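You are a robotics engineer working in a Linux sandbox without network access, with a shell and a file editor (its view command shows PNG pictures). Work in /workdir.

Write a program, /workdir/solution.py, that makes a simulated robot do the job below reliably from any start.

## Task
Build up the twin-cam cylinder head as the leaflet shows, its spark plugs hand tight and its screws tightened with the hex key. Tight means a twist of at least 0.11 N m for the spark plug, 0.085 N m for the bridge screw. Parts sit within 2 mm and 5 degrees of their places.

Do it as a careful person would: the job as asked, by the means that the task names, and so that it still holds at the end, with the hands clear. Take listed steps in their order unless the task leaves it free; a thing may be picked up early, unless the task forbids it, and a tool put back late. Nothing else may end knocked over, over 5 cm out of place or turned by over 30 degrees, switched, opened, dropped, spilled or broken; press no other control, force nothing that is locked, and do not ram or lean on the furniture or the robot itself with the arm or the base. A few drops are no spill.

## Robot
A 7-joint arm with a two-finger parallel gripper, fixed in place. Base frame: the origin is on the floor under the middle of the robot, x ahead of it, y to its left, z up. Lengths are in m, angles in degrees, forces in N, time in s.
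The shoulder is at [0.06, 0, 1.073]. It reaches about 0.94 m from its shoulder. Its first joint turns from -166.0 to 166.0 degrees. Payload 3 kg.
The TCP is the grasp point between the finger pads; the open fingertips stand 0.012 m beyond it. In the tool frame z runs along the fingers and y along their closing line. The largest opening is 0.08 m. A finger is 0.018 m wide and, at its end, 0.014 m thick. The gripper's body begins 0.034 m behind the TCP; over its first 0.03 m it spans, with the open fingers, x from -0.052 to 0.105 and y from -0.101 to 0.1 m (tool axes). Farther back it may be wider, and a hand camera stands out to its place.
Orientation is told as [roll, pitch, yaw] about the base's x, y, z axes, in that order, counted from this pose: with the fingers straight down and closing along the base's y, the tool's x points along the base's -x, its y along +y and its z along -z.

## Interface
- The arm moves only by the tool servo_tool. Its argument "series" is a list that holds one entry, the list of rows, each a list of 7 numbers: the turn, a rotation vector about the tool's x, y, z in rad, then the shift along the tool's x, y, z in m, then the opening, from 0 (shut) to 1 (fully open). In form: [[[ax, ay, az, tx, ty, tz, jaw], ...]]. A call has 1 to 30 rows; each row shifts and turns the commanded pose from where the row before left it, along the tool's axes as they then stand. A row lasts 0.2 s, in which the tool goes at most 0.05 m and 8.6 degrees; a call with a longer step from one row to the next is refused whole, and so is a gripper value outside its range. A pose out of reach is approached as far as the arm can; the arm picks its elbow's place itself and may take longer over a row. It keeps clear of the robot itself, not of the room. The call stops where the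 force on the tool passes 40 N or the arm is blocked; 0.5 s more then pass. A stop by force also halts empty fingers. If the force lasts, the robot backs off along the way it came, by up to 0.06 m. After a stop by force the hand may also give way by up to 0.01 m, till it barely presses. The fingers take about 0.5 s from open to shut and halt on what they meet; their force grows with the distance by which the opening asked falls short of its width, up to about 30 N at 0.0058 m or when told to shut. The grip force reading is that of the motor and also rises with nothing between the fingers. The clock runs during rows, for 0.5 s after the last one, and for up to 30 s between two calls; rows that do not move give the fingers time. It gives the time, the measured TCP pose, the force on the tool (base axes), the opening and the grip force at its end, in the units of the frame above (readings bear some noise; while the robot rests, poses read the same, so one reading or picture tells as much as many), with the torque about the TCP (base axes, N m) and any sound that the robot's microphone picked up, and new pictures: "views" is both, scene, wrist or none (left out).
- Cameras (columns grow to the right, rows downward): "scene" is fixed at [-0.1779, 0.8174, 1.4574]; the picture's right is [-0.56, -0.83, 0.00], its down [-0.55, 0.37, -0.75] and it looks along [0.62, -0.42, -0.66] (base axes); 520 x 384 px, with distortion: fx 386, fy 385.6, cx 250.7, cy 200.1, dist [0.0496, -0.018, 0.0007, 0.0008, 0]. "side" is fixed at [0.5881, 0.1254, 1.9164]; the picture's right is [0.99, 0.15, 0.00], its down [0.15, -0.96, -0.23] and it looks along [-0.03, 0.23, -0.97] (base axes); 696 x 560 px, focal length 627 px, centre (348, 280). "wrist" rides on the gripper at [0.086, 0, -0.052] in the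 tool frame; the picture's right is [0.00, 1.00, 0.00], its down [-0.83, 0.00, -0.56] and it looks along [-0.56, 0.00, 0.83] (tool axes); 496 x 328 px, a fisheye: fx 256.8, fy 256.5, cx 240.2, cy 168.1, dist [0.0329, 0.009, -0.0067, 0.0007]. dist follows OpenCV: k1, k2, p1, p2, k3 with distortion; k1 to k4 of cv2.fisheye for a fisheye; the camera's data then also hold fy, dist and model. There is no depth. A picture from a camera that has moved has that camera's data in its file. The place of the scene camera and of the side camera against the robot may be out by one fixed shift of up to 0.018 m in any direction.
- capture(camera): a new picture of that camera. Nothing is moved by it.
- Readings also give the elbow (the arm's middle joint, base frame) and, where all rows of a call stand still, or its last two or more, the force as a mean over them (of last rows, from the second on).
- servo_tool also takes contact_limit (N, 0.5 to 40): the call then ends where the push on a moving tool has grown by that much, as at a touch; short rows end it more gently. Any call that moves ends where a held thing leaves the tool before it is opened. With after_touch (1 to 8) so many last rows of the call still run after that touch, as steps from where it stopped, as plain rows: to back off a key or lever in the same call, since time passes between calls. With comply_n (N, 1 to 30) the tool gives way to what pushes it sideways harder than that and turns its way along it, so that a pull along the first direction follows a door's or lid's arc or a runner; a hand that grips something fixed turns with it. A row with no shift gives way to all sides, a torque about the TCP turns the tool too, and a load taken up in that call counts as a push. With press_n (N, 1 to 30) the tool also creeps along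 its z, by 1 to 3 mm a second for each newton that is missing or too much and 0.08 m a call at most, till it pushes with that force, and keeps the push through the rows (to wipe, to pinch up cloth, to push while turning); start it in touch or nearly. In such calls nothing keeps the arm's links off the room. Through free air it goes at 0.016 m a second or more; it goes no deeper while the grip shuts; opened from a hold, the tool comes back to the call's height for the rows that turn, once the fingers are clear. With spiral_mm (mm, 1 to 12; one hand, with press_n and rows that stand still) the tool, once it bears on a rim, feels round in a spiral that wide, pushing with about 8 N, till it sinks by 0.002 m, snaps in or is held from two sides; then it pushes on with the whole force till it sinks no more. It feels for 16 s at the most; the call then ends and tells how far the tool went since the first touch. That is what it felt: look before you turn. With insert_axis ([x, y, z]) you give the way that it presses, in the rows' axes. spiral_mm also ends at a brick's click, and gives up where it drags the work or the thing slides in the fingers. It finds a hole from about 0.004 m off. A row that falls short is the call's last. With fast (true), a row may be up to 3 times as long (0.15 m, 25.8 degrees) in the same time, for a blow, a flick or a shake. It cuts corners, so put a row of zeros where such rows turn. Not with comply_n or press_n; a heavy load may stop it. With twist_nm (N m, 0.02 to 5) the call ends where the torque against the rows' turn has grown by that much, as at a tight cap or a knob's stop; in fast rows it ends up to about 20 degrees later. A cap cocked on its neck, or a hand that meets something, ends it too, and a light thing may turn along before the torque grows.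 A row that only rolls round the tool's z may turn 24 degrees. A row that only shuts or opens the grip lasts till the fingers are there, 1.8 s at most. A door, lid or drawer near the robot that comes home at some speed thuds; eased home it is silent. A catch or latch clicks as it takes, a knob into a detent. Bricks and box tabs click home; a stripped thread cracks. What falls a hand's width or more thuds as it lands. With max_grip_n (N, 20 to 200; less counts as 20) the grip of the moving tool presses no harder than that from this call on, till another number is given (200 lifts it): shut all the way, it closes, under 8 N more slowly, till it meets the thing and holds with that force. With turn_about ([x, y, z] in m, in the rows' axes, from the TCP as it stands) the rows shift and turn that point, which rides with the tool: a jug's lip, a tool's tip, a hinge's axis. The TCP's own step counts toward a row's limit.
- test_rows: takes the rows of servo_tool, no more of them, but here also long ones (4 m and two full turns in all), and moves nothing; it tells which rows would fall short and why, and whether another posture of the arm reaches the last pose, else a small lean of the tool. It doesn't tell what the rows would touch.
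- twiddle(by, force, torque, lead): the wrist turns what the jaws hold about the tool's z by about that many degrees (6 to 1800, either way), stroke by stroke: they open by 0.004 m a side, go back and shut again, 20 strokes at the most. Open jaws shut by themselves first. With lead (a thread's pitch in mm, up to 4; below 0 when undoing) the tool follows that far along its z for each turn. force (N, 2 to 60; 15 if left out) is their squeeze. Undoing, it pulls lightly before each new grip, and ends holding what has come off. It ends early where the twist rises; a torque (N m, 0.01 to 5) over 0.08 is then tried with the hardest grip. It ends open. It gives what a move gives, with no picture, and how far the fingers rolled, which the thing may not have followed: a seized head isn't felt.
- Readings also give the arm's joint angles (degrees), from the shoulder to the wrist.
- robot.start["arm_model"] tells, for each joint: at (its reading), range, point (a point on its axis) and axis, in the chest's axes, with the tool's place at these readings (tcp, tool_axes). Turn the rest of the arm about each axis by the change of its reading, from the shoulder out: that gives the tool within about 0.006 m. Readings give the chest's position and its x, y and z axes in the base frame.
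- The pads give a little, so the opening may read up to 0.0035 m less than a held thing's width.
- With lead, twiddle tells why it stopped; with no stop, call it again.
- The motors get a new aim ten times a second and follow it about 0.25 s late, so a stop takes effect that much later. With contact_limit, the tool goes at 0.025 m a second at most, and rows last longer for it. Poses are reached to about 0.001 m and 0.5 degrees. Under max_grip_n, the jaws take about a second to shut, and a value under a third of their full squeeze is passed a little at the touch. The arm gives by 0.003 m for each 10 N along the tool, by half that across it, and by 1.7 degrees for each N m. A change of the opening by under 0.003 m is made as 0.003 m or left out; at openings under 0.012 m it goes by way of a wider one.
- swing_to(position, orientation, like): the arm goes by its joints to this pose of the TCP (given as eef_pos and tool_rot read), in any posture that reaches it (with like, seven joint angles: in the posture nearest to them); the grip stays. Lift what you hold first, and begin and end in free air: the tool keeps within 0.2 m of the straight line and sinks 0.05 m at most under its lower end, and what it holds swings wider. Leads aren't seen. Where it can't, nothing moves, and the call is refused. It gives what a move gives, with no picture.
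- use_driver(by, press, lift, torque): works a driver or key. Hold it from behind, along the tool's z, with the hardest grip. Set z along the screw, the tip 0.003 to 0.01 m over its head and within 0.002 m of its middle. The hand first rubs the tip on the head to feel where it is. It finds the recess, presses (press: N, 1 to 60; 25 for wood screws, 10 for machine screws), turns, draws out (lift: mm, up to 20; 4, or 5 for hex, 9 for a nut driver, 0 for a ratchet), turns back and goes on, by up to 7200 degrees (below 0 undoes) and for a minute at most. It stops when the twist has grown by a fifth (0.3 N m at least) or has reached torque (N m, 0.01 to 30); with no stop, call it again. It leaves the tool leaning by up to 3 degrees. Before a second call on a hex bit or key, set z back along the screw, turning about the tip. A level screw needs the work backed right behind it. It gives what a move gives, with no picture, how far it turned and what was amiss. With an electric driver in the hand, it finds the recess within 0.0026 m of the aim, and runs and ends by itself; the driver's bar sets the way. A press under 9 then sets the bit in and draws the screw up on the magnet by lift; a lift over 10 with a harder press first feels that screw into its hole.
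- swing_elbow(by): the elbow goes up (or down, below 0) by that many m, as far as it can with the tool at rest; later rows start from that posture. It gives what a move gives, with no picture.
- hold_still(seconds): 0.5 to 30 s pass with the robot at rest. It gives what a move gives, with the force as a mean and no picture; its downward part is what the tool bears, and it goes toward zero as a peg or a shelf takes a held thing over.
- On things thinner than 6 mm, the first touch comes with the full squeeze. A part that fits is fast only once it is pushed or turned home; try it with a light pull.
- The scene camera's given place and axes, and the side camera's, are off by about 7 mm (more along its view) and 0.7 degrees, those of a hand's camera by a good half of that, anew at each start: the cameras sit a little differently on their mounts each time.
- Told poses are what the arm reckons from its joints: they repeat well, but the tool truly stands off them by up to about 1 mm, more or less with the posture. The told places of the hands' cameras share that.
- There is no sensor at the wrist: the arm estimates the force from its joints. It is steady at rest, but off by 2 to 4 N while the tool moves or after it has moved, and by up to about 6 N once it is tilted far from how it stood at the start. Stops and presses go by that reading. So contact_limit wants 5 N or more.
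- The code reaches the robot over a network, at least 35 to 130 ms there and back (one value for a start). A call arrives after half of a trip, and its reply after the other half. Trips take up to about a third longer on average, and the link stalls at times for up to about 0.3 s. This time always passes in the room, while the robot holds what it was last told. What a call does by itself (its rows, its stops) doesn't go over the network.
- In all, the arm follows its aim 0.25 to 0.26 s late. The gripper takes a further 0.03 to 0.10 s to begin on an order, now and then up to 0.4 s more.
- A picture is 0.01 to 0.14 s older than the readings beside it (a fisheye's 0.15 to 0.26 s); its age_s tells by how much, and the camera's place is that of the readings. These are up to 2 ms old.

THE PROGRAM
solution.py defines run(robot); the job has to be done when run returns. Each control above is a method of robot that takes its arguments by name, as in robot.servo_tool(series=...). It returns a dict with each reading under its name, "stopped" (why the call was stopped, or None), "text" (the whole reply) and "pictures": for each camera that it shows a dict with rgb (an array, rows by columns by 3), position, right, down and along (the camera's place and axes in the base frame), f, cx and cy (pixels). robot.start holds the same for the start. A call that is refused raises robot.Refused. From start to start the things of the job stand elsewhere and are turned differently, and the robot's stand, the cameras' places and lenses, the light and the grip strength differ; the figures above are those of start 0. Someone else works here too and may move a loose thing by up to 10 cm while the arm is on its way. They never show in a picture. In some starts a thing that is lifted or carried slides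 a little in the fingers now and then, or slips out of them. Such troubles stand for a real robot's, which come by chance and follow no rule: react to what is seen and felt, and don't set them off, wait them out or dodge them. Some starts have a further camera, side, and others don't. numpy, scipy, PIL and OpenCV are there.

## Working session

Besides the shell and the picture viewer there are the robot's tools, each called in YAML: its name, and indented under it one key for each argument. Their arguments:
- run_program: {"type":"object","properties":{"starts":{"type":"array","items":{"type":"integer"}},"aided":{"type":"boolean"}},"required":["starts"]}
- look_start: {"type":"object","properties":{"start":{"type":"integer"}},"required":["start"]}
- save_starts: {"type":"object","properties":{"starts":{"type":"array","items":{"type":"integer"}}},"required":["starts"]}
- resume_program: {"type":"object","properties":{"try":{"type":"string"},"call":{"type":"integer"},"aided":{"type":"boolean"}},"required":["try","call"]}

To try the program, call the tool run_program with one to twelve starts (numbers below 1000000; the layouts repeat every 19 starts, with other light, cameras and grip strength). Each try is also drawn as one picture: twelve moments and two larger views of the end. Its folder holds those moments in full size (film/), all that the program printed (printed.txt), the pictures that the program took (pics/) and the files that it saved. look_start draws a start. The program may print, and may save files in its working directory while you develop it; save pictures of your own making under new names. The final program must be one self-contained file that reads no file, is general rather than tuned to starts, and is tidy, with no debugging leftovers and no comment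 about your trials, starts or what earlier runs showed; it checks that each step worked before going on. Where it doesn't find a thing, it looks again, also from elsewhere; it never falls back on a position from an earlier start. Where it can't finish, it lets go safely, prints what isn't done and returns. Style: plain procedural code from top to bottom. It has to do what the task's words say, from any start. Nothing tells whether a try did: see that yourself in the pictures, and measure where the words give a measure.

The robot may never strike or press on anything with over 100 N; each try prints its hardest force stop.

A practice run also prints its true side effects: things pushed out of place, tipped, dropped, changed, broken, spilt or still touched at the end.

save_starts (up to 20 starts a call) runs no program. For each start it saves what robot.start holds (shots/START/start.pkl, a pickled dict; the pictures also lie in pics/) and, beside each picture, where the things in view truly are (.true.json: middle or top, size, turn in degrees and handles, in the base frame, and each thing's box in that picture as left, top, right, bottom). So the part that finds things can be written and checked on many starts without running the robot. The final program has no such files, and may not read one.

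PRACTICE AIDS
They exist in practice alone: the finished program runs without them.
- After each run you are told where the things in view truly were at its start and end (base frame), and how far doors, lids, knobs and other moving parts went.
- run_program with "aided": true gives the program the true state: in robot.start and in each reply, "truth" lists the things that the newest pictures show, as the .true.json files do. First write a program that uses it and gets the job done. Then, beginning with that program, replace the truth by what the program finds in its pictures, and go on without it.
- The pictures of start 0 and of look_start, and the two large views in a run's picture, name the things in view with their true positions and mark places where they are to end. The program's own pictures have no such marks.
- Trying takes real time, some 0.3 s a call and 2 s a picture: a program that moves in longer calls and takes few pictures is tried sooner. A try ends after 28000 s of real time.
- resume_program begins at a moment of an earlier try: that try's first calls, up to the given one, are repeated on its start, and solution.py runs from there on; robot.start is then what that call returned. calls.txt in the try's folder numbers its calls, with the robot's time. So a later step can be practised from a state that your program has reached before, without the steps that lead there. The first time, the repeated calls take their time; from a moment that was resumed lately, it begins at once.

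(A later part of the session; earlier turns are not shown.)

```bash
            pivot = apply(arm['pose'], tip)
            send(rows_along([shift(pivot) @ swing(arm['pose'][:3, 2], -Z) @ shift(-pivot) @ arm['pose']]))
    end = arm['pose']
    eased = end @ turn(Z, -1.5)
    send(rows_along([eased @ shift(0, 0, -0.001), eased @ shift(0, 0, -0.018)], 0.002))
    check_grip()
    return 'twist' in (stopped or '') and apply(end, tip)[2] < room['head'][2, 3] + DRIVEN + 0.003


def return_key():
    stand = loose('stand')[0]['pose']
    home = shift(*stand[:2, 3], room['bench'] + HOLES['stand'][1]) @ turn(Z, room['key yaw']) @ shift(-TIP)
    stand_key(fetch('key', home, (FIT, CARRY)))


def prepare():
    persist(find_head)
    persist(take_stock, FIRST_ROWS)
    if missing():
        persist(take_stock, SECOND_ROWS)
    room['key yaw'] = heading(loose('key')[0]['pose'][:3, 0])
    room['spread'] = ConvexHull([thing['pose'][:2, 3] for thing in things]).equations


def fitted(kind):
    return [thing for thing in of_kind(kind) if thing['fitted']]


def build():
    for kind, spot, drop, depth in PARTS:
        seat = room['head'] @ shift(spot)
        if not any(apart(thing['pose'], seat)[0] < 0.005 for thing in fitted(kind)):
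            install(kind, seat, drop, depth)
    for screw in fitted('screw'):
        screw['tight'] = screw.get('tight') or any(persist(tighten_screw, screw) for _ in range(3))
    persist(return_key)
    room['key back'] = True


def wind_up():
    """Put down whatever is still in the hand, and take the hand clear."""
    if arm['load'] and not has_slipped():
        put_aside()
    if 'head' in room:
        travel(posture(apply(room['head'], (0, -0.1, 0.25)), 0))


def report():
    for kind in dict.fromkeys(part[0] for part in PARTS):
        short = STOCK[kind][0] - len(fitted(kind))
        slack = sum(not thing.get('tight') for thing in fitted(kind)) if kind in RODS else 0
        if short or slack:
            print('Not done: %s, %d not fitted and %d not known to be tight' % (kind, short, slack))
    if not room.get('key back'):
        print('Not done: the key is not known to be back in its stand')


def run(robot):
    start_up(robot)
    try:
        prepare()
        build()
    except (Lost, Trouble) as reason:
        print('Stopped:', reason)
    try:
        persist(wind_up)
    except Lost:
        if arm['load']:
            lower(shift(0, 0, room['bench'] - arm['pose'][2, 3]) @ arm['pose'])
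            let_go()
    report()
E
cat > /workdir/src/45_find_head.py <<'E'

def viewpoint(target, distance, spin=0.0, lean=0.0):
    """The tool pose at which the hand's camera looks at a point from this distance."""
    pose = posture(target, spin, lean)
    return shift(-pose[:3, :3] @ apply(room['mount'], distance * Z)) @ pose


def start_up(robot):
    start = robot.start
    arm.update(robot=robot, model=start['arm_model'], chest=np.array(start['chest position']),
               jaw=1.0, load=None, failed=[], aim=np.eye(4))
    take_readings(start)
    room.clear()
    things.clear()
    room['bench'] = 0.74
    room['told mount'] = room['mount'] = inverse(arm['pose']) @ camera(start['pictures']['wrist'])['pose']


def glances():
    """Pictures that may show the head: first those of the fixed cameras, then the hand's from all round the robot."""
    for name in ('scene', 'side'):
        if name in arm['robot'].start['pictures']:
            yield camera(arm['robot'].start['pictures'][name])
    for yaw in (0, 45, 90, 135, -45, -90, -135):
        travel(viewpoint(apply(turn(Z, yaw), (0.65, 0, room['bench'])), 0.45, 0, -10), 0.3)
        yield look()


def measure_head(cam):
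    """Take pictures from all round the head, and fix its pose and the camera's mount by them."""
    cams, middle = [cam], room['head'][:3, 3]
    for spin in (-100, -30, 45, 120, 195):
        travel(posture(middle + 0.1 * Z, spin), DECK + 0.1)
        cams.append(look())
    for leans in ((25, 15), (-25, -15, -5)):
        views = [viewpoint(middle, 0.2, 0, lean) for lean in leans]
        travel(views[solve_joints(views)[1].argmax()], DECK + 0.1)
        cams.append(look())
    learn_wood(cams)
    return calibrate(cams)


def find_head():
    bench, mount = room['bench'], room['mount']
    for guess in map(spot_green_plate, glances()):
        if guess is not None:
            travel(viewpoint(guess, 0.32, 0, -10), 0.21)
            cam = look()
            score, room['head'] = match_deck(cam, guess)
            if score > 0.4 and measure_head(cam):
                things.append(dict(kind='head', pose=room['head'], fitted=True))
                return
            room.update(bench=bench, mount=mount)
            del room['head']
    raise Lost('the cylinder head is not to be found')
E
cd /workdir; python3 dev/mk.py; cat dev/det.py >/dev/null; grep -h "score\|find_head" runs/02[1-5]*/printed.txt runs/025*/log.txt | head
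```

```text
1944 lines
  17    34  find_head -> True 
```

```bash
cd /workdir; wc -l src/* dev/*.py; cat dev/mk.py dev/none.py dev/debug.py dev/ed.py dev/lg
```

```text
   154 src/10_geometry.py
   142 src/20_arm.py
   100 src/30_edges.py
   155 src/35_shapes.py
   135 src/40_head.py
    55 src/45_find_head.py
   235 src/50_survey.py
   216 src/60_plan.py
   113 src/65_move.py
   285 src/70_handle.py
   131 src/75_drag.py
   223 src/80_job.py
    70 dev/base.py
    17 dev/data.py
    90 dev/debug.py
    24 dev/det.py
    30 dev/e1.py
    24 dev/e10.py
    43 dev/e11.py
     8 dev/e12.py
     8 dev/e13.py
    31 dev/e14.py
    44 dev/e15.py
    45 dev/e2.py
    53 dev/e3.py
    21 dev/e4.py
    51 dev/e5.py
    17 dev/e6.py
    44 dev/e7.py
    39 dev/e8.py
    52 dev/e9.py
    12 dev/ed.py
    19 dev/fing.py
    80 dev/lib.py
    33 dev/m1.py
    27 dev/meas.py
    11 dev/mk.py
     8 dev/mo.py
    21 dev/mont.py
    41 dev/motion0.py
     1 dev/none.py
    14 dev/ortho.py
    38 dev/pl.py
    16 dev/pv.py
    20 dev/show.py
    26 dev/t1.py
    17 dev/t10.py
    26 dev/t11.py
     7 dev/t12.py
    36 dev/t13.py
     9 dev/t14.py
    11 dev/t15.py
    20 dev/t16.py
    14 dev/t17.py
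     9 dev/t18.py
     8 dev/t19.py
     7 dev/t2.py
     8 dev/t20.py
    18 dev/t21.py
    18 dev/t22.py
    33 dev/t23.py
     8 dev/t24.py
    15 dev/t3.py
    10 dev/t4.py
    11 dev/t5.py
    16 dev/t6.py
    35 dev/t7.py
    16 dev/t8.py
    11 dev/t9.py
    41 dev/tri.py
     7 dev/truth.py
   112 dev/v0.py
    31 dev/v1.py
  3576 total
import sys, glob, pickle, base64, zlib, re
src = ''.join(open(f).read() for f in sorted(glob.glob('/workdir/src/[0-9]*.py')))
if len(sys.argv) > 1:
    src += '\n' + open('/workdir/dev/debug.py').read()
    for f in sys.argv[1:]:
        e = open(f).read()
        e = re.sub(r'LOAD\((.*?)\)', lambda m: 'unpack(%r)' % base64.b64encode(zlib.compress(open(m.group(1).strip('\'"'), 'rb').read())).decode(), e)
        src += '\n' + e
compile(src, 'solution.py', 'exec')
open('/workdir/solution.py', 'w').write(src.rstrip('\n') + '\n')
print(src.count('\n'), 'lines')

# ---- dev only
import pickle, base64, zlib, time, traceback
np.set_printoptions(suppress=True, linewidth=200)
_S = dict(calls=0, t=0, depth=0, truth=[], cp=0)
_log = open('log.txt', 'a')
_print = print
def log(*a):
    _print('%4d %5.0f' % (_S['calls'], _S['t']), '  ' * _S['depth'], *a, file=_log, flush=True)
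def print(*a):
    _print(_S['calls'], *a); log('PRINT', *a)
def save(name, obj):
    pickle.dump(obj, open(name + '.pkl', 'wb'))
def mm(v):
    return np.round(np.array(v) * 1000, 1)
def unpack(s):
    return pickle.loads(zlib.decompress(base64.b64decode(s)))
def bare():
    memo = {id(t): {k: v for k, v in t.items() if k != 'mapped'} for t in things}
    a = {k: v for k, v in arm.items() if k != 'robot'}
    if a.get('load'): a['load'] = memo.get(id(a['load']))
    return a, dict(room), list(memo.values())
def checkpoint():
    save('cp_%d' % _S['calls'], bare() + (_S['calls'],)); log('CHECKPOINT')
def restore(robot, cp):
    arm.update(cp[0], robot=robot); room.update(cp[1]); things[:] = cp[2]; _S['calls'] = cp[3]
    take_readings(robot.start)
def tail(r):
    return ' | '.join(l for l in r['text'].split('\n') if not l.startswith(('chest', 'elbow', 'joint angles', 'tool_rot', 'eef', 'wrist_f', 't:', 'truth', 'torque', 'mean force', 'gripper', 'joints allow', 'opening', 'hardest press', 'stops so far'))).replace('the force on the tool', 'force')[:200]
_call = call
def call(name, **k):
    _S['calls'] += 1
    r = _call(name, **k)
    _S['t'] = r.get('t', _S['t'])
    if 'truth' in r and r.get('pictures'): _S['truth'] = r['truth']
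    if r.get('stopped') or name != 'servo_tool' or 'press_n' in k: log('*', name, show(arm['pose']), 'F', arm['force'], tail(r))
    return r
def show(v):
    if isinstance(v, np.ndarray) and v.shape == (4, 4) and 'head' in room:
        h = inverse(room['head']) @ v
        return '<%.1f %.1f %.1f|%.2f %.2f %.2f>' % (*(h[:3, 3] * 1000), *h[:3, 2])
    if isinstance(v, dict) and 'kind' in v: return v['kind'] + show(v['pose'])
    if isinstance(v, dict) and 'use' in v: return 'grip(use %d w %.0f)' % (v['use'], v['width'] * 1000)
    if isinstance(v, dict) and 'rgb' in v: return 'cam%s' % v.get('n')
    if isinstance(v, dict): return '{' + ' '.join('%s=%s' % (k, show(x)) for k, x in v.items()) + '}'
    if isinstance(v, (list, tuple)): return '[' + ' '.join(show(x) for x in v[:4]) + ']'
    if isinstance(v, (float, np.floating)): return '%.4g' % v
    if isinstance(v, np.ndarray): return str(v.round(3)) if v.size < 4 else '..'
    return str(v)
_look = look
def look(*a):
    cam = _look(*a); cam['n'] = _S['calls']
    save('c%04d' % _S['calls'], (dict(cam, rgb=None, clear=None), bare(), _S['truth']))
    return cam
_NAME = {'plug': 'spark plug', 'inlet cam': 'inlet camshaft', 'exhaust cam': 'exhaust camshaft', 'bridge': 'bearing bridge', 'screw': 'bridge screw'}
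def versus(kind, pose):
    c = [t for t in _S['truth'] if t['name'] == _NAME.get(kind, kind) or kind == 'key' == t['name'][-3:]]
    if not c: return ''
    m = middle_of(kind, pose); t = min(c, key=lambda t: np.linalg.norm(m - t['centre']))
    return 'TRUE-me %s tilt %s me %.1f' % (mm(room['head'][:3, :3].T @ (t['centre'] - m)), t.get('tilt'), angle(pose[:3, 2], Z))
def traced(name, after=None):
    f = globals()[name]
    def g(*a, **k):
        if not after: log(name, *map(show, a))
        _S['depth'] += 1
        try: r = f(*a, **k)
        finally: _S['depth'] -= 1
        if after or r is not None: log(name, '->', show(r), after(*a) if after else '')
        return r
    globals()[name] = g
for _n in ('install fetch approach insert set_down stop_over find_again take_stock drag rake press_home tighten_plug tighten_screw tighten_screws return_key').split():
    if _n in globals(): traced(_n)
traced('refit', lambda v, t, *a: show(t) + ' ' + show(v) + ' ' + versus(t['kind'], t['pose']))
traced('slide', lambda c: show(c) + ' ' + versus(arm['load']['kind'], arm['pose'] @ arm['held']))
traced('lower', lambda g, *a: show(arm['pose']) + ' off ' + str(mm((arm['pose'] - g)[:3, 3])) + ' F ' + str(arm['force']))
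traced('grasp', lambda t, g: show(g) + ' open %.1f' % (arm['opening'] * 1000))
for _n in ('best_pick', 'plan_drag', 'sits', 'find_head'): traced(_n, lambda *a: '')
traced('search', lambda *a: 'missing ' + str(missing()))
_persist = persist
def persist(*a):
    if not arm['load']: checkpoint()
    return _persist(*a)
_run = run
CP = None
def run(robot):
    try:
        if CP: restore(robot, CP); build()
        else: _run(robot)
    except Exception:
        log(traceback.format_exc()); print(traceback.format_exc()[-400:])
    print('end t=%.0f cpu=%.0f' % (_S['t'], time.process_time()))
def sub(f,a,b,n=1):
    import glob
    f=glob.glob('/workdir/src/'+f+'*')[0]
    s=open(f).read(); assert s.count(a)>=1,(f,a)
    assert n==0 or s.count(a)==1,('many',f,a)
    open(f,'w').write(s.replace(a,b))
def cut(f,a,b,new=''):
    """replace from a up to (not including) b; b None = end"""
    import glob
    f=glob.glob('/workdir/src/'+f+'*')[0]
    s=open(f).read(); i=s.index(a); j=len(s) if b is None else s.index(b,i+1)
    open(f,'w').write(s[:i]+new+s[j:])
#!/bin/bash
# lg run from to [grep -v pattern]
awk -v a=$2 -v b=$3 '$1>=a && $1<=b' /workdir/runs/$1*/log.txt | grep -v "CHECKP\|fetch\|approach -> True\|search -> None missing \[\]\|set_down\|\* servo_tool.*stopped in row [0-9]*: \(the \)\?force${4:+\\|$4}" | sed 's/joints allow[^|]*| //; s/  */ /g; s/-\?0\.00\([ >]\)/0\1/g; s/1\.00\([ >]\)/1\1/g; s/\[0\. 0\. 1\.\]//; s/ F \[[^]]*\]//' | cut -c1-${W:-170}
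```

```bash
cd /workdir; cat src/10_geometry* src/20_arm* src/30_edges*
```

```text
"""Builds up the twin-cam cylinder head: plugs, tappets, camshafts, bridges, screws.

Lengths are in m and angles in degrees; a pose is a 4 x 4 matrix in the base frame.
"""
import cv2
import numpy as np
from scipy.ndimage import gaussian_filter1d, maximum_filter1d
from scipy.optimize import least_squares
from scipy.spatial import ConvexHull
from scipy.spatial.transform import Rotation

X, Y, Z = np.eye(3)
SHOULDER = np.array([0.06, 0.0, 1.073])

arm = {}        # the robot, its newest readings and its kinematics
room = {}       # the camera's mount, the head's pose, the bench's height
things = []     # what has been found: kind, pose, and whether it is fitted


class Trouble(Exception):
    """A step did not work out, and may be tried again."""


class Lost(Exception):
    """The job cannot be finished."""


# ---------------------------------------------------------------- poses

def unit(v):
    v = np.asarray(v, float)
    return v / (np.linalg.norm(v, axis=-1, keepdims=True) + 1e-12)


def frame(rotation=np.eye(3), place=(0, 0, 0)):
    pose = np.eye(4)
    pose[:3, :3], pose[:3, 3] = rotation, place
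    return pose


def shift(*place):
    return frame(place=np.ravel(place))


def turn(axis, degrees):
    return frame(Rotation.from_rotvec(unit(axis) * np.radians(degrees)).as_matrix())


def nudge(x):
    """The pose of a shift x[:3] and a rotation vector x[3:6] (rad)."""
    return frame(Rotation.from_rotvec(x[3:6]).as_matrix(), x[:3])


def inverse(pose):
    return np.linalg.inv(pose)


def apply(pose, points):
    return np.asarray(points, float) @ pose[:3, :3].T + pose[:3, 3]


def angle(a, b):
    return np.degrees(np.arccos(np.clip((unit(a) * unit(b)).sum(-1), -1, 1)))


def heading(v):
    return np.degrees(np.arctan2(v[1], v[0]))


def wrap(degrees):
    return (degrees + 180) % 360 - 180


def azimuth(place):
    return heading(place - SHOULDER)


def radius(place):
    return np.linalg.norm((place - SHOULDER)[..., :2], axis=-1)


def apart(a, b):
    """How far two poses differ: m and degrees."""
    d = inverse(a) @ b
    return np.linalg.norm(d[:3, 3]), np.degrees(Rotation.from_matrix(d[:3, :3]).magnitude())


def swing(a, b):
    """The shortest turn that takes direction a to direction b."""
    across = np.cross(a, b)
    return turn(across if np.linalg.norm(across) > 1e-9 else X, angle(a, b))


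DOWN = turn(Y, 180)     # the tool with its fingers straight down


def posture(place, spin, lean=0.0):
    """A tool pose: spun from the radial direction, its fingers leaning outward."""
    return shift(place) @ turn(Z, azimuth(place)) @ turn(Y, -lean) @ turn(Z, spin) @ DOWN


# ---------------------------------------------------------------- cameras

def camera(picture):
    axes = np.array([picture['right'], picture['down'], picture['along']], float).T
    return dict(rgb=picture['rgb'].astype(np.float32),
                pose=frame(Rotation.from_matrix(axes).as_matrix(), picture['position']),
                focal=np.array([picture['f'], picture.get('fy', picture['f'])]),
                centre=np.array([picture['cx'], picture['cy']]),
                dist=np.array(picture.get('dist', np.zeros(5)), float),
                fisheye=picture.get('model') == 'fisheye')


def project(cam, points):
    q = apply(inverse(cam['pose']), points)
    k, r = cam['dist'], np.hypot(q[..., 0], q[..., 1]) + 1e-12
    if cam['fisheye']:
        t = np.minimum(np.arctan2(r, q[..., 2]), 1.45)
        bent = t * (1 + k[0] * t ** 2 + k[1] * t ** 4 + k[2] * t ** 6 + k[3] * t ** 8)
    else:
        t = np.minimum(r / np.maximum(q[..., 2], 1e-6), 1.5)
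        bent = t * (1 + k[0] * t ** 2 + k[1] * t ** 4)
    return cam['centre'] + cam['focal'] * q[..., :2] * (bent / r)[..., None]


def rays(cam, pixels):
    u = (np.asarray(pixels, float) - cam['centre']) / cam['focal']
    k, bent = cam['dist'], np.linalg.norm(u, axis=-1) + 1e-12
    t = bent
    for _ in range(8):
        higher = k[2] * t ** 6 + k[3] * t ** 8 if cam['fisheye'] else 0
        t = bent / (1 + k[0] * t ** 2 + k[1] * t ** 4 + higher)
    t = t if cam['fisheye'] else np.arctan(t)
    local = np.concatenate([u * (np.sin(t) / bent)[..., None], np.cos(t)[..., None]], -1)
    return local @ cam['pose'][:3, :3].T


def on_level(cam, pixels, z):
    way, eye = rays(cam, pixels), cam['pose'][:3, 3]
    return eye + way * ((z - eye[2]) / np.minimum(way[..., 2], -1e-3))[..., None]


def sample(image, pixels):
    """The image's values at these pixels; zero outside it."""
    flat = pixels.reshape(-1, pixels.shape[-2], 2).astype(np.float32)
    values = cv2.remap(image, flat[..., 0], flat[..., 1], cv2.INTER_LINEAR)
    return values.reshape(pixels.shape[:-1] + image.shape[2:])


def grid(half_x, half_y, step):
    x, y = np.meshgrid(np.arange(-half_x, half_x + step / 2, step), np.arange(-half_y, half_y + step / 2, step))
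    return np.stack([x, y, 0 * x], -1)


# ---------------------------------------------------------------- the arm

def call(name, **arguments):
    """Use one of the robot's controls and keep its readings."""
    try:
        reply = getattr(arm['robot'], name)(**arguments)
    except arm['robot'].Refused as refusal:
        raise Trouble(refusal)
    take_readings(reply)
    return reply


def take_readings(reply):
    if 'eef_pos' in reply:
        rotation = Rotation.from_euler('xyz', reply['tool_rot'], degrees=True).as_matrix()
        arm.update(pose=frame(rotation, reply['eef_pos']) @ DOWN, opening=reply['opening'],
                   force=np.array(reply['wrist_force']), joints=np.array(reply['joint angles']))


def chain(joints):
    """Tool poses, joint axes and joint points for rows of joint angles."""
    model = arm['model']
    rotation, offset = np.tile(np.eye(3), (len(joints), 1, 1)), np.tile(arm['chest'], (len(joints), 1))
    axes, points = [], []
    for j in range(7):
        axes.append(rotation @ unit(model['axis'][j]))
        points.append(rotation @ np.array(model['point'][j]) + offset)
        step = Rotation.from_rotvec(axes[j] * np.radians(joints[:, j:j + 1] - model['at'][j])).as_matrix()
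        rotation = step @ rotation
        offset = np.einsum('nij,nj->ni', step, offset - points[j]) + points[j]
    poses = np.tile(np.eye(4), (len(joints), 1, 1))
    poses[:, :3, :3] = rotation @ Rotation.from_matrix(np.array(model['tool_axes']).T).as_matrix()
    poses[:, :3, 3] = rotation @ np.array(model['tcp']) + offset
    return poses, np.stack(axes, 1), np.stack(points, 1)


def spin_of(pose):
    """The tool's turn about its own axis, counted from the radial direction, within the last joint's range."""
    upright = swing(pose[:3, 2], -Z) @ pose
    return wrap(heading(-upright[:3, 0]) - azimuth(pose[:3, 3]) - 45) + 45


def solve_joints(poses, seeds=None):
    """Joint angles, elbow up, for each tool pose, and whether the pose is reached well inside the joints' ranges."""
    poses = np.array(poses)
    low, high = np.array(arm['model']['range']).T + [[7], [-7]]
    high[3], low[3] = 168, 29
    easy = np.array([[azimuth(p[:3, 3]), 30, 0, 105, 0, 50, -spin_of(p)] for p in poses])
    joints = np.clip(easy if seeds is None else seeds, low, high)
    for n in range(45):
        now, axes, points = chain(joints)
        miss = np.concatenate([poses[:, :3, 3] - now[:, :3, 3], 0.2 * Rotation.from_matrix(
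            poses[:, :3, :3] @ now[:, :3, :3].transpose(0, 2, 1)).as_rotvec()], 1)
        slope = np.concatenate([np.cross(axes, now[:, None, :3, 3] - points), 0.2 * axes], 2).transpose(0, 2, 1)
        pull = np.radians(easy - joints) * np.array([0.1, 0, 0.3, 0, 0.05, 0, 0]) * (n < 25 and seeds is None)
        free = np.ones_like(joints)
        for _ in range(2):
            used = slope * free[:, None]
            rest = miss - np.einsum('nij,nj->ni', used, pull)
            gain = np.linalg.solve(used @ used.transpose(0, 2, 1) + 2e-4 * np.eye(6), rest[..., None])
            step = np.degrees((used.transpose(0, 2, 1) @ gain)[..., 0] + pull * free)
            free = free * ~(((joints <= low) & (step < 0)) | ((joints >= high) & (step > 0)))
        step *= np.minimum(1, 15 / (np.abs(step).max(1, keepdims=True) + 1e-9))
        joints = np.clip(joints + step, low, high)
    return joints, np.linalg.norm(miss, axis=1) < 0.0004


def rows_along(poses, step=0.04, start=None):
    """Rows that take the tool through these poses in straight lines."""
    rows, here = [], arm['pose'] if start is None else start
    for goal in poses:
        spin = Rotation.from_matrix(here[:3, :3].T @ goal[:3, :3]).as_rotvec()
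        way = goal[:3, 3] - here[:3, 3]
        n = int(max(1, np.ceil(np.linalg.norm(way) / step), np.ceil(np.degrees(np.linalg.norm(spin)) / 8)))
        for i in range(n):
            axes = here[:3, :3] @ Rotation.from_rotvec(spin * i / n).as_matrix()
            rows.append([*map(float, spin / n), *map(float, axes.T @ way / n), arm['jaw']])
        here = goal
    return rows


def still(n=1):
    return [[0.0] * 6 + [arm['jaw']] for _ in range(n)]


def send(rows, **options):
    for i in range(0, len(rows), 30):
        reply = call('servo_tool', series=[rows[i:i + 30]], **options)
        if reply['stopped']:
            break
    return reply


def move(*poses, step=0.04):
    """Go through free air in straight lines."""
    for way in (poses, poses[-1:]):
        reply = send(rows_along(way, step))
        off, askew = apart(arm['pose'], poses[-1])
        if reply['stopped'] or off > 0.03:
            break
        if off < 0.004 and askew < 2:
            return
    raise Trouble('the arm did not get there: %s' % reply['stopped'])


def settle(goal, tolerance=0.0004):
    """Come to a pose exactly. The arm ignores very short steps, so it comes in anew from a little above."""
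    for _ in range(4):
        off, askew = apart(arm['pose'], goal)
        if off < tolerance and askew < 0.3:
            return
        above = shift(0, 0, 0.004) @ goal
        wide = [above @ turn((1, 1, 1), 1.5)] if askew >= 0.3 else []
        if send(rows_along(wide + [above, goal]) + still())['stopped']:
            raise Trouble('the arm met something')


def set_jaws(opening, **options):
    arm['jaw'] = float(np.clip(opening / 0.08, 0, 1))
    return send(still(3), **options)


def lower(goal, limit=6):
    """Go slowly to a pose, and stop at a touch. Tells how far above that pose the tool ends."""
    for _ in range(2):
        way = arm['pose'][:3, 3] - goal[:3, 3]
        near = shift(way * min(1, 0.008 / np.linalg.norm(way))) @ goal
        rows = rows_along([near], 0.004) if np.linalg.norm(way) > 0.009 else []
        send(rows + rows_along([goal], 0.0015, near if rows else None), contact_limit=limit)
        short = arm['pose'][2, 3] - goal[2, 3]
        if short < 0.002:
            break
    return short


def push_down(force, rows=None, **options):
    """Press straight down with a force, through some rows or at rest."""
    return send(rows or still(8), press_n=force, insert_axis=(-arm['pose'][2, :3]).tolist(), **options)


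def rise(height, way=Z):
    move(shift(height * way) @ arm['pose'], step=0.015)
# ---------------------------------------------------------------- fitting outlines to pictures
# A mark is a row of nine numbers: a point of an outline, the outline's direction there, and the
# change of colour that is to be expected from its left side to its right side.

LIGHTER = np.full(3, 3 ** -0.5)
WARMER = unit([1, 0.2, -1.2])


def line_marks(a, b, change, n):
    a, b = np.array(a, float), np.array(b, float)
    points = a + ((np.arange(n) + 0.5) / n)[:, None] * (b - a)
    return np.hstack([points, np.tile(unit(b - a), (n, 1)), np.tile(change, (n, 1))])


def ring_marks(centre, r, change, n):
    """Marks round a level circle; the change is from inside to outside."""
    a = np.linspace(0, 2 * np.pi, n, endpoint=False)
    out = np.stack([np.cos(a), np.sin(a), 0 * a], 1)
    return np.hstack([centre + r * out, np.cross(Z, out), np.tile(change, (n, 1))])


def rectangle_marks(centre, half_x, half_y, change, step):
    """Marks round a level rectangle; the change is from inside to outside."""
    corners = centre + np.array([[-1, -1, 0], [1, -1, 0], [1, 1, 0], [-1, 1, 0]]) * [half_x, half_y, 0]
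    return np.vstack([line_marks(a, b, change, max(3, int(np.linalg.norm(b - a) / step)))
                      for a, b in zip(corners, np.roll(corners, -1, 0))])


def find_edges(cam, marks, pose, reach):
    """Look across each mark for its edge. Gives the pixels found, their normals, which marks show, and which were found."""
    at = project(cam, apply(pose, marks[:, :3]))
    along = unit(project(cam, apply(pose, marks[:, :3] + 1e-4 * marks[:, 3:6])) - at)
    across = np.stack([-along[:, 1], along[:, 0]], 1)
    steps = np.arange(-reach - 2, reach + 2.01, 0.25)
    profile = sample(cam['rgb'], at[:, None] + steps[None, :, None] * across[:, None])
    slope = 4 * gaussian_filter1d((profile * marks[:, None, 6:]).sum(2), 2.5, axis=1, order=1)[:, 7:-7]
    steps, every = steps[7:-7], np.arange(len(at))
    peaks = (slope[:, 1:-1] >= slope[:, :-2]) & (slope[:, 1:-1] >= slope[:, 2:])
    best = (slope[:, 1:-1] * peaks * np.exp(-0.5 * (steps[1:-1] / reach) ** 2)).argmax(1) + 1
    before, top, after = slope[every, best - 1], slope[every, best], slope[every, best + 1]
    offset = steps[best] + 0.125 * np.clip((before - after) / np.minimum(before - 2 * top + after, -1e-6), -2, 2)
    shows = sample(cam['clear'], at[None])[0] > 0.99
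    return at + offset[:, None] * across, across, shows, shows & peaks[every, best - 1] & (top > 4)


def fit_pose(cams, outline, pose, slack, reaches=(6, 4, 2.5, 2), axes=None):
    """Move a pose so that the outline lies on edges in the pictures.

    outline(eye) gives the marks as seen from a point in the thing's own frame. slack tells how far the
    pose may be out: three shifts (m) and three turns (degrees) along the axes, about their origin.
    Gives the pose, and the share of the marks in view that lie on an edge.
    """
    axes = shift(pose[:3, 3]) if axes is None else axes
    scale = np.concatenate([slack[:3], np.radians(slack[3:])])
    local, x, share = inverse(axes) @ pose, np.zeros(6), 0.0
    for reach in reaches:
        seen, shown = [], 0
        for cam in cams:
            marks = outline(apply(inverse(pose), cam['pose'][:3, 3]))
            pixels, across, shows, found = find_edges(cam, marks, pose, reach)
            seen.append((cam, marks[found, :3], pixels[found], across[found]))
            shown += shows.sum()

        def misses(x):
            moved = axes @ nudge(x * scale) @ local
            return np.concatenate([((project(c, apply(moved, p)) - q) * n).sum(1) for c, p, q, n in seen])

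        if len(misses(x)) < 8:
            return pose, 0.0
        for _ in range(5):
            miss = misses(x)
            slope = np.stack([(misses(x + 1e-3 * e) - miss) / 1e-3 for e in np.eye(6)], 1)
            weighted = slope.T / (1 + (miss / (0.25 * reach)) ** 2)
            x = x - np.linalg.solve(weighted @ slope + np.eye(6), weighted @ miss + x)
        pose = axes @ nudge(x * scale) @ local
        share = (np.abs(misses(x)) < 0.9).sum() / max(shown, 1)
    return pose, share


def edge_strength(cam, marks, poses):
    """For each pose and mark, how plainly the picture shows that edge there, from 0 to 1."""
    at, ahead = (project(cam, points @ poses[:, :3, :3].transpose(0, 2, 1) + poses[:, None, :3, 3])
                 for points in (marks[:, :3], marks[:, :3] + 1e-4 * marks[:, 3:6]))
    across = 1.5 * unit(ahead - at)[..., ::-1] * [-1, 1]
    soft = cv2.GaussianBlur(cam['rgb'], (0, 0), 1)
    change = ((sample(soft, at + across) - sample(soft, at - across)) * marks[:, 6:]).sum(2)
    return np.clip(change / 35, 0, 1) * sample(cam['clear'], at)


def best_shift(cam, marks, pose, reach):
    """The shift in pixels that brings the marks onto the strongest edges."""
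    at = project(cam, apply(pose, marks[:, :3]))
    along = unit(project(cam, apply(pose, marks[:, :3] + 1e-4 * marks[:, 3:6])) - at)
    across = 2 * np.stack([-along[:, 1], along[:, 0]], 1)
    soft = cv2.GaussianBlur(cam['rgb'], (0, 0), 1.2)
    shifts = grid(reach, reach, 1)[..., :2].reshape(-1, 1, 2)
    change = ((sample(soft, at + across + shifts) - sample(soft, at - across + shifts)) * marks[:, 6:]).sum(2)
    return shifts[(np.clip(change, -50, 50) * sample(cam['clear'], at + shifts)).sum(1).argmax(), 0]
```

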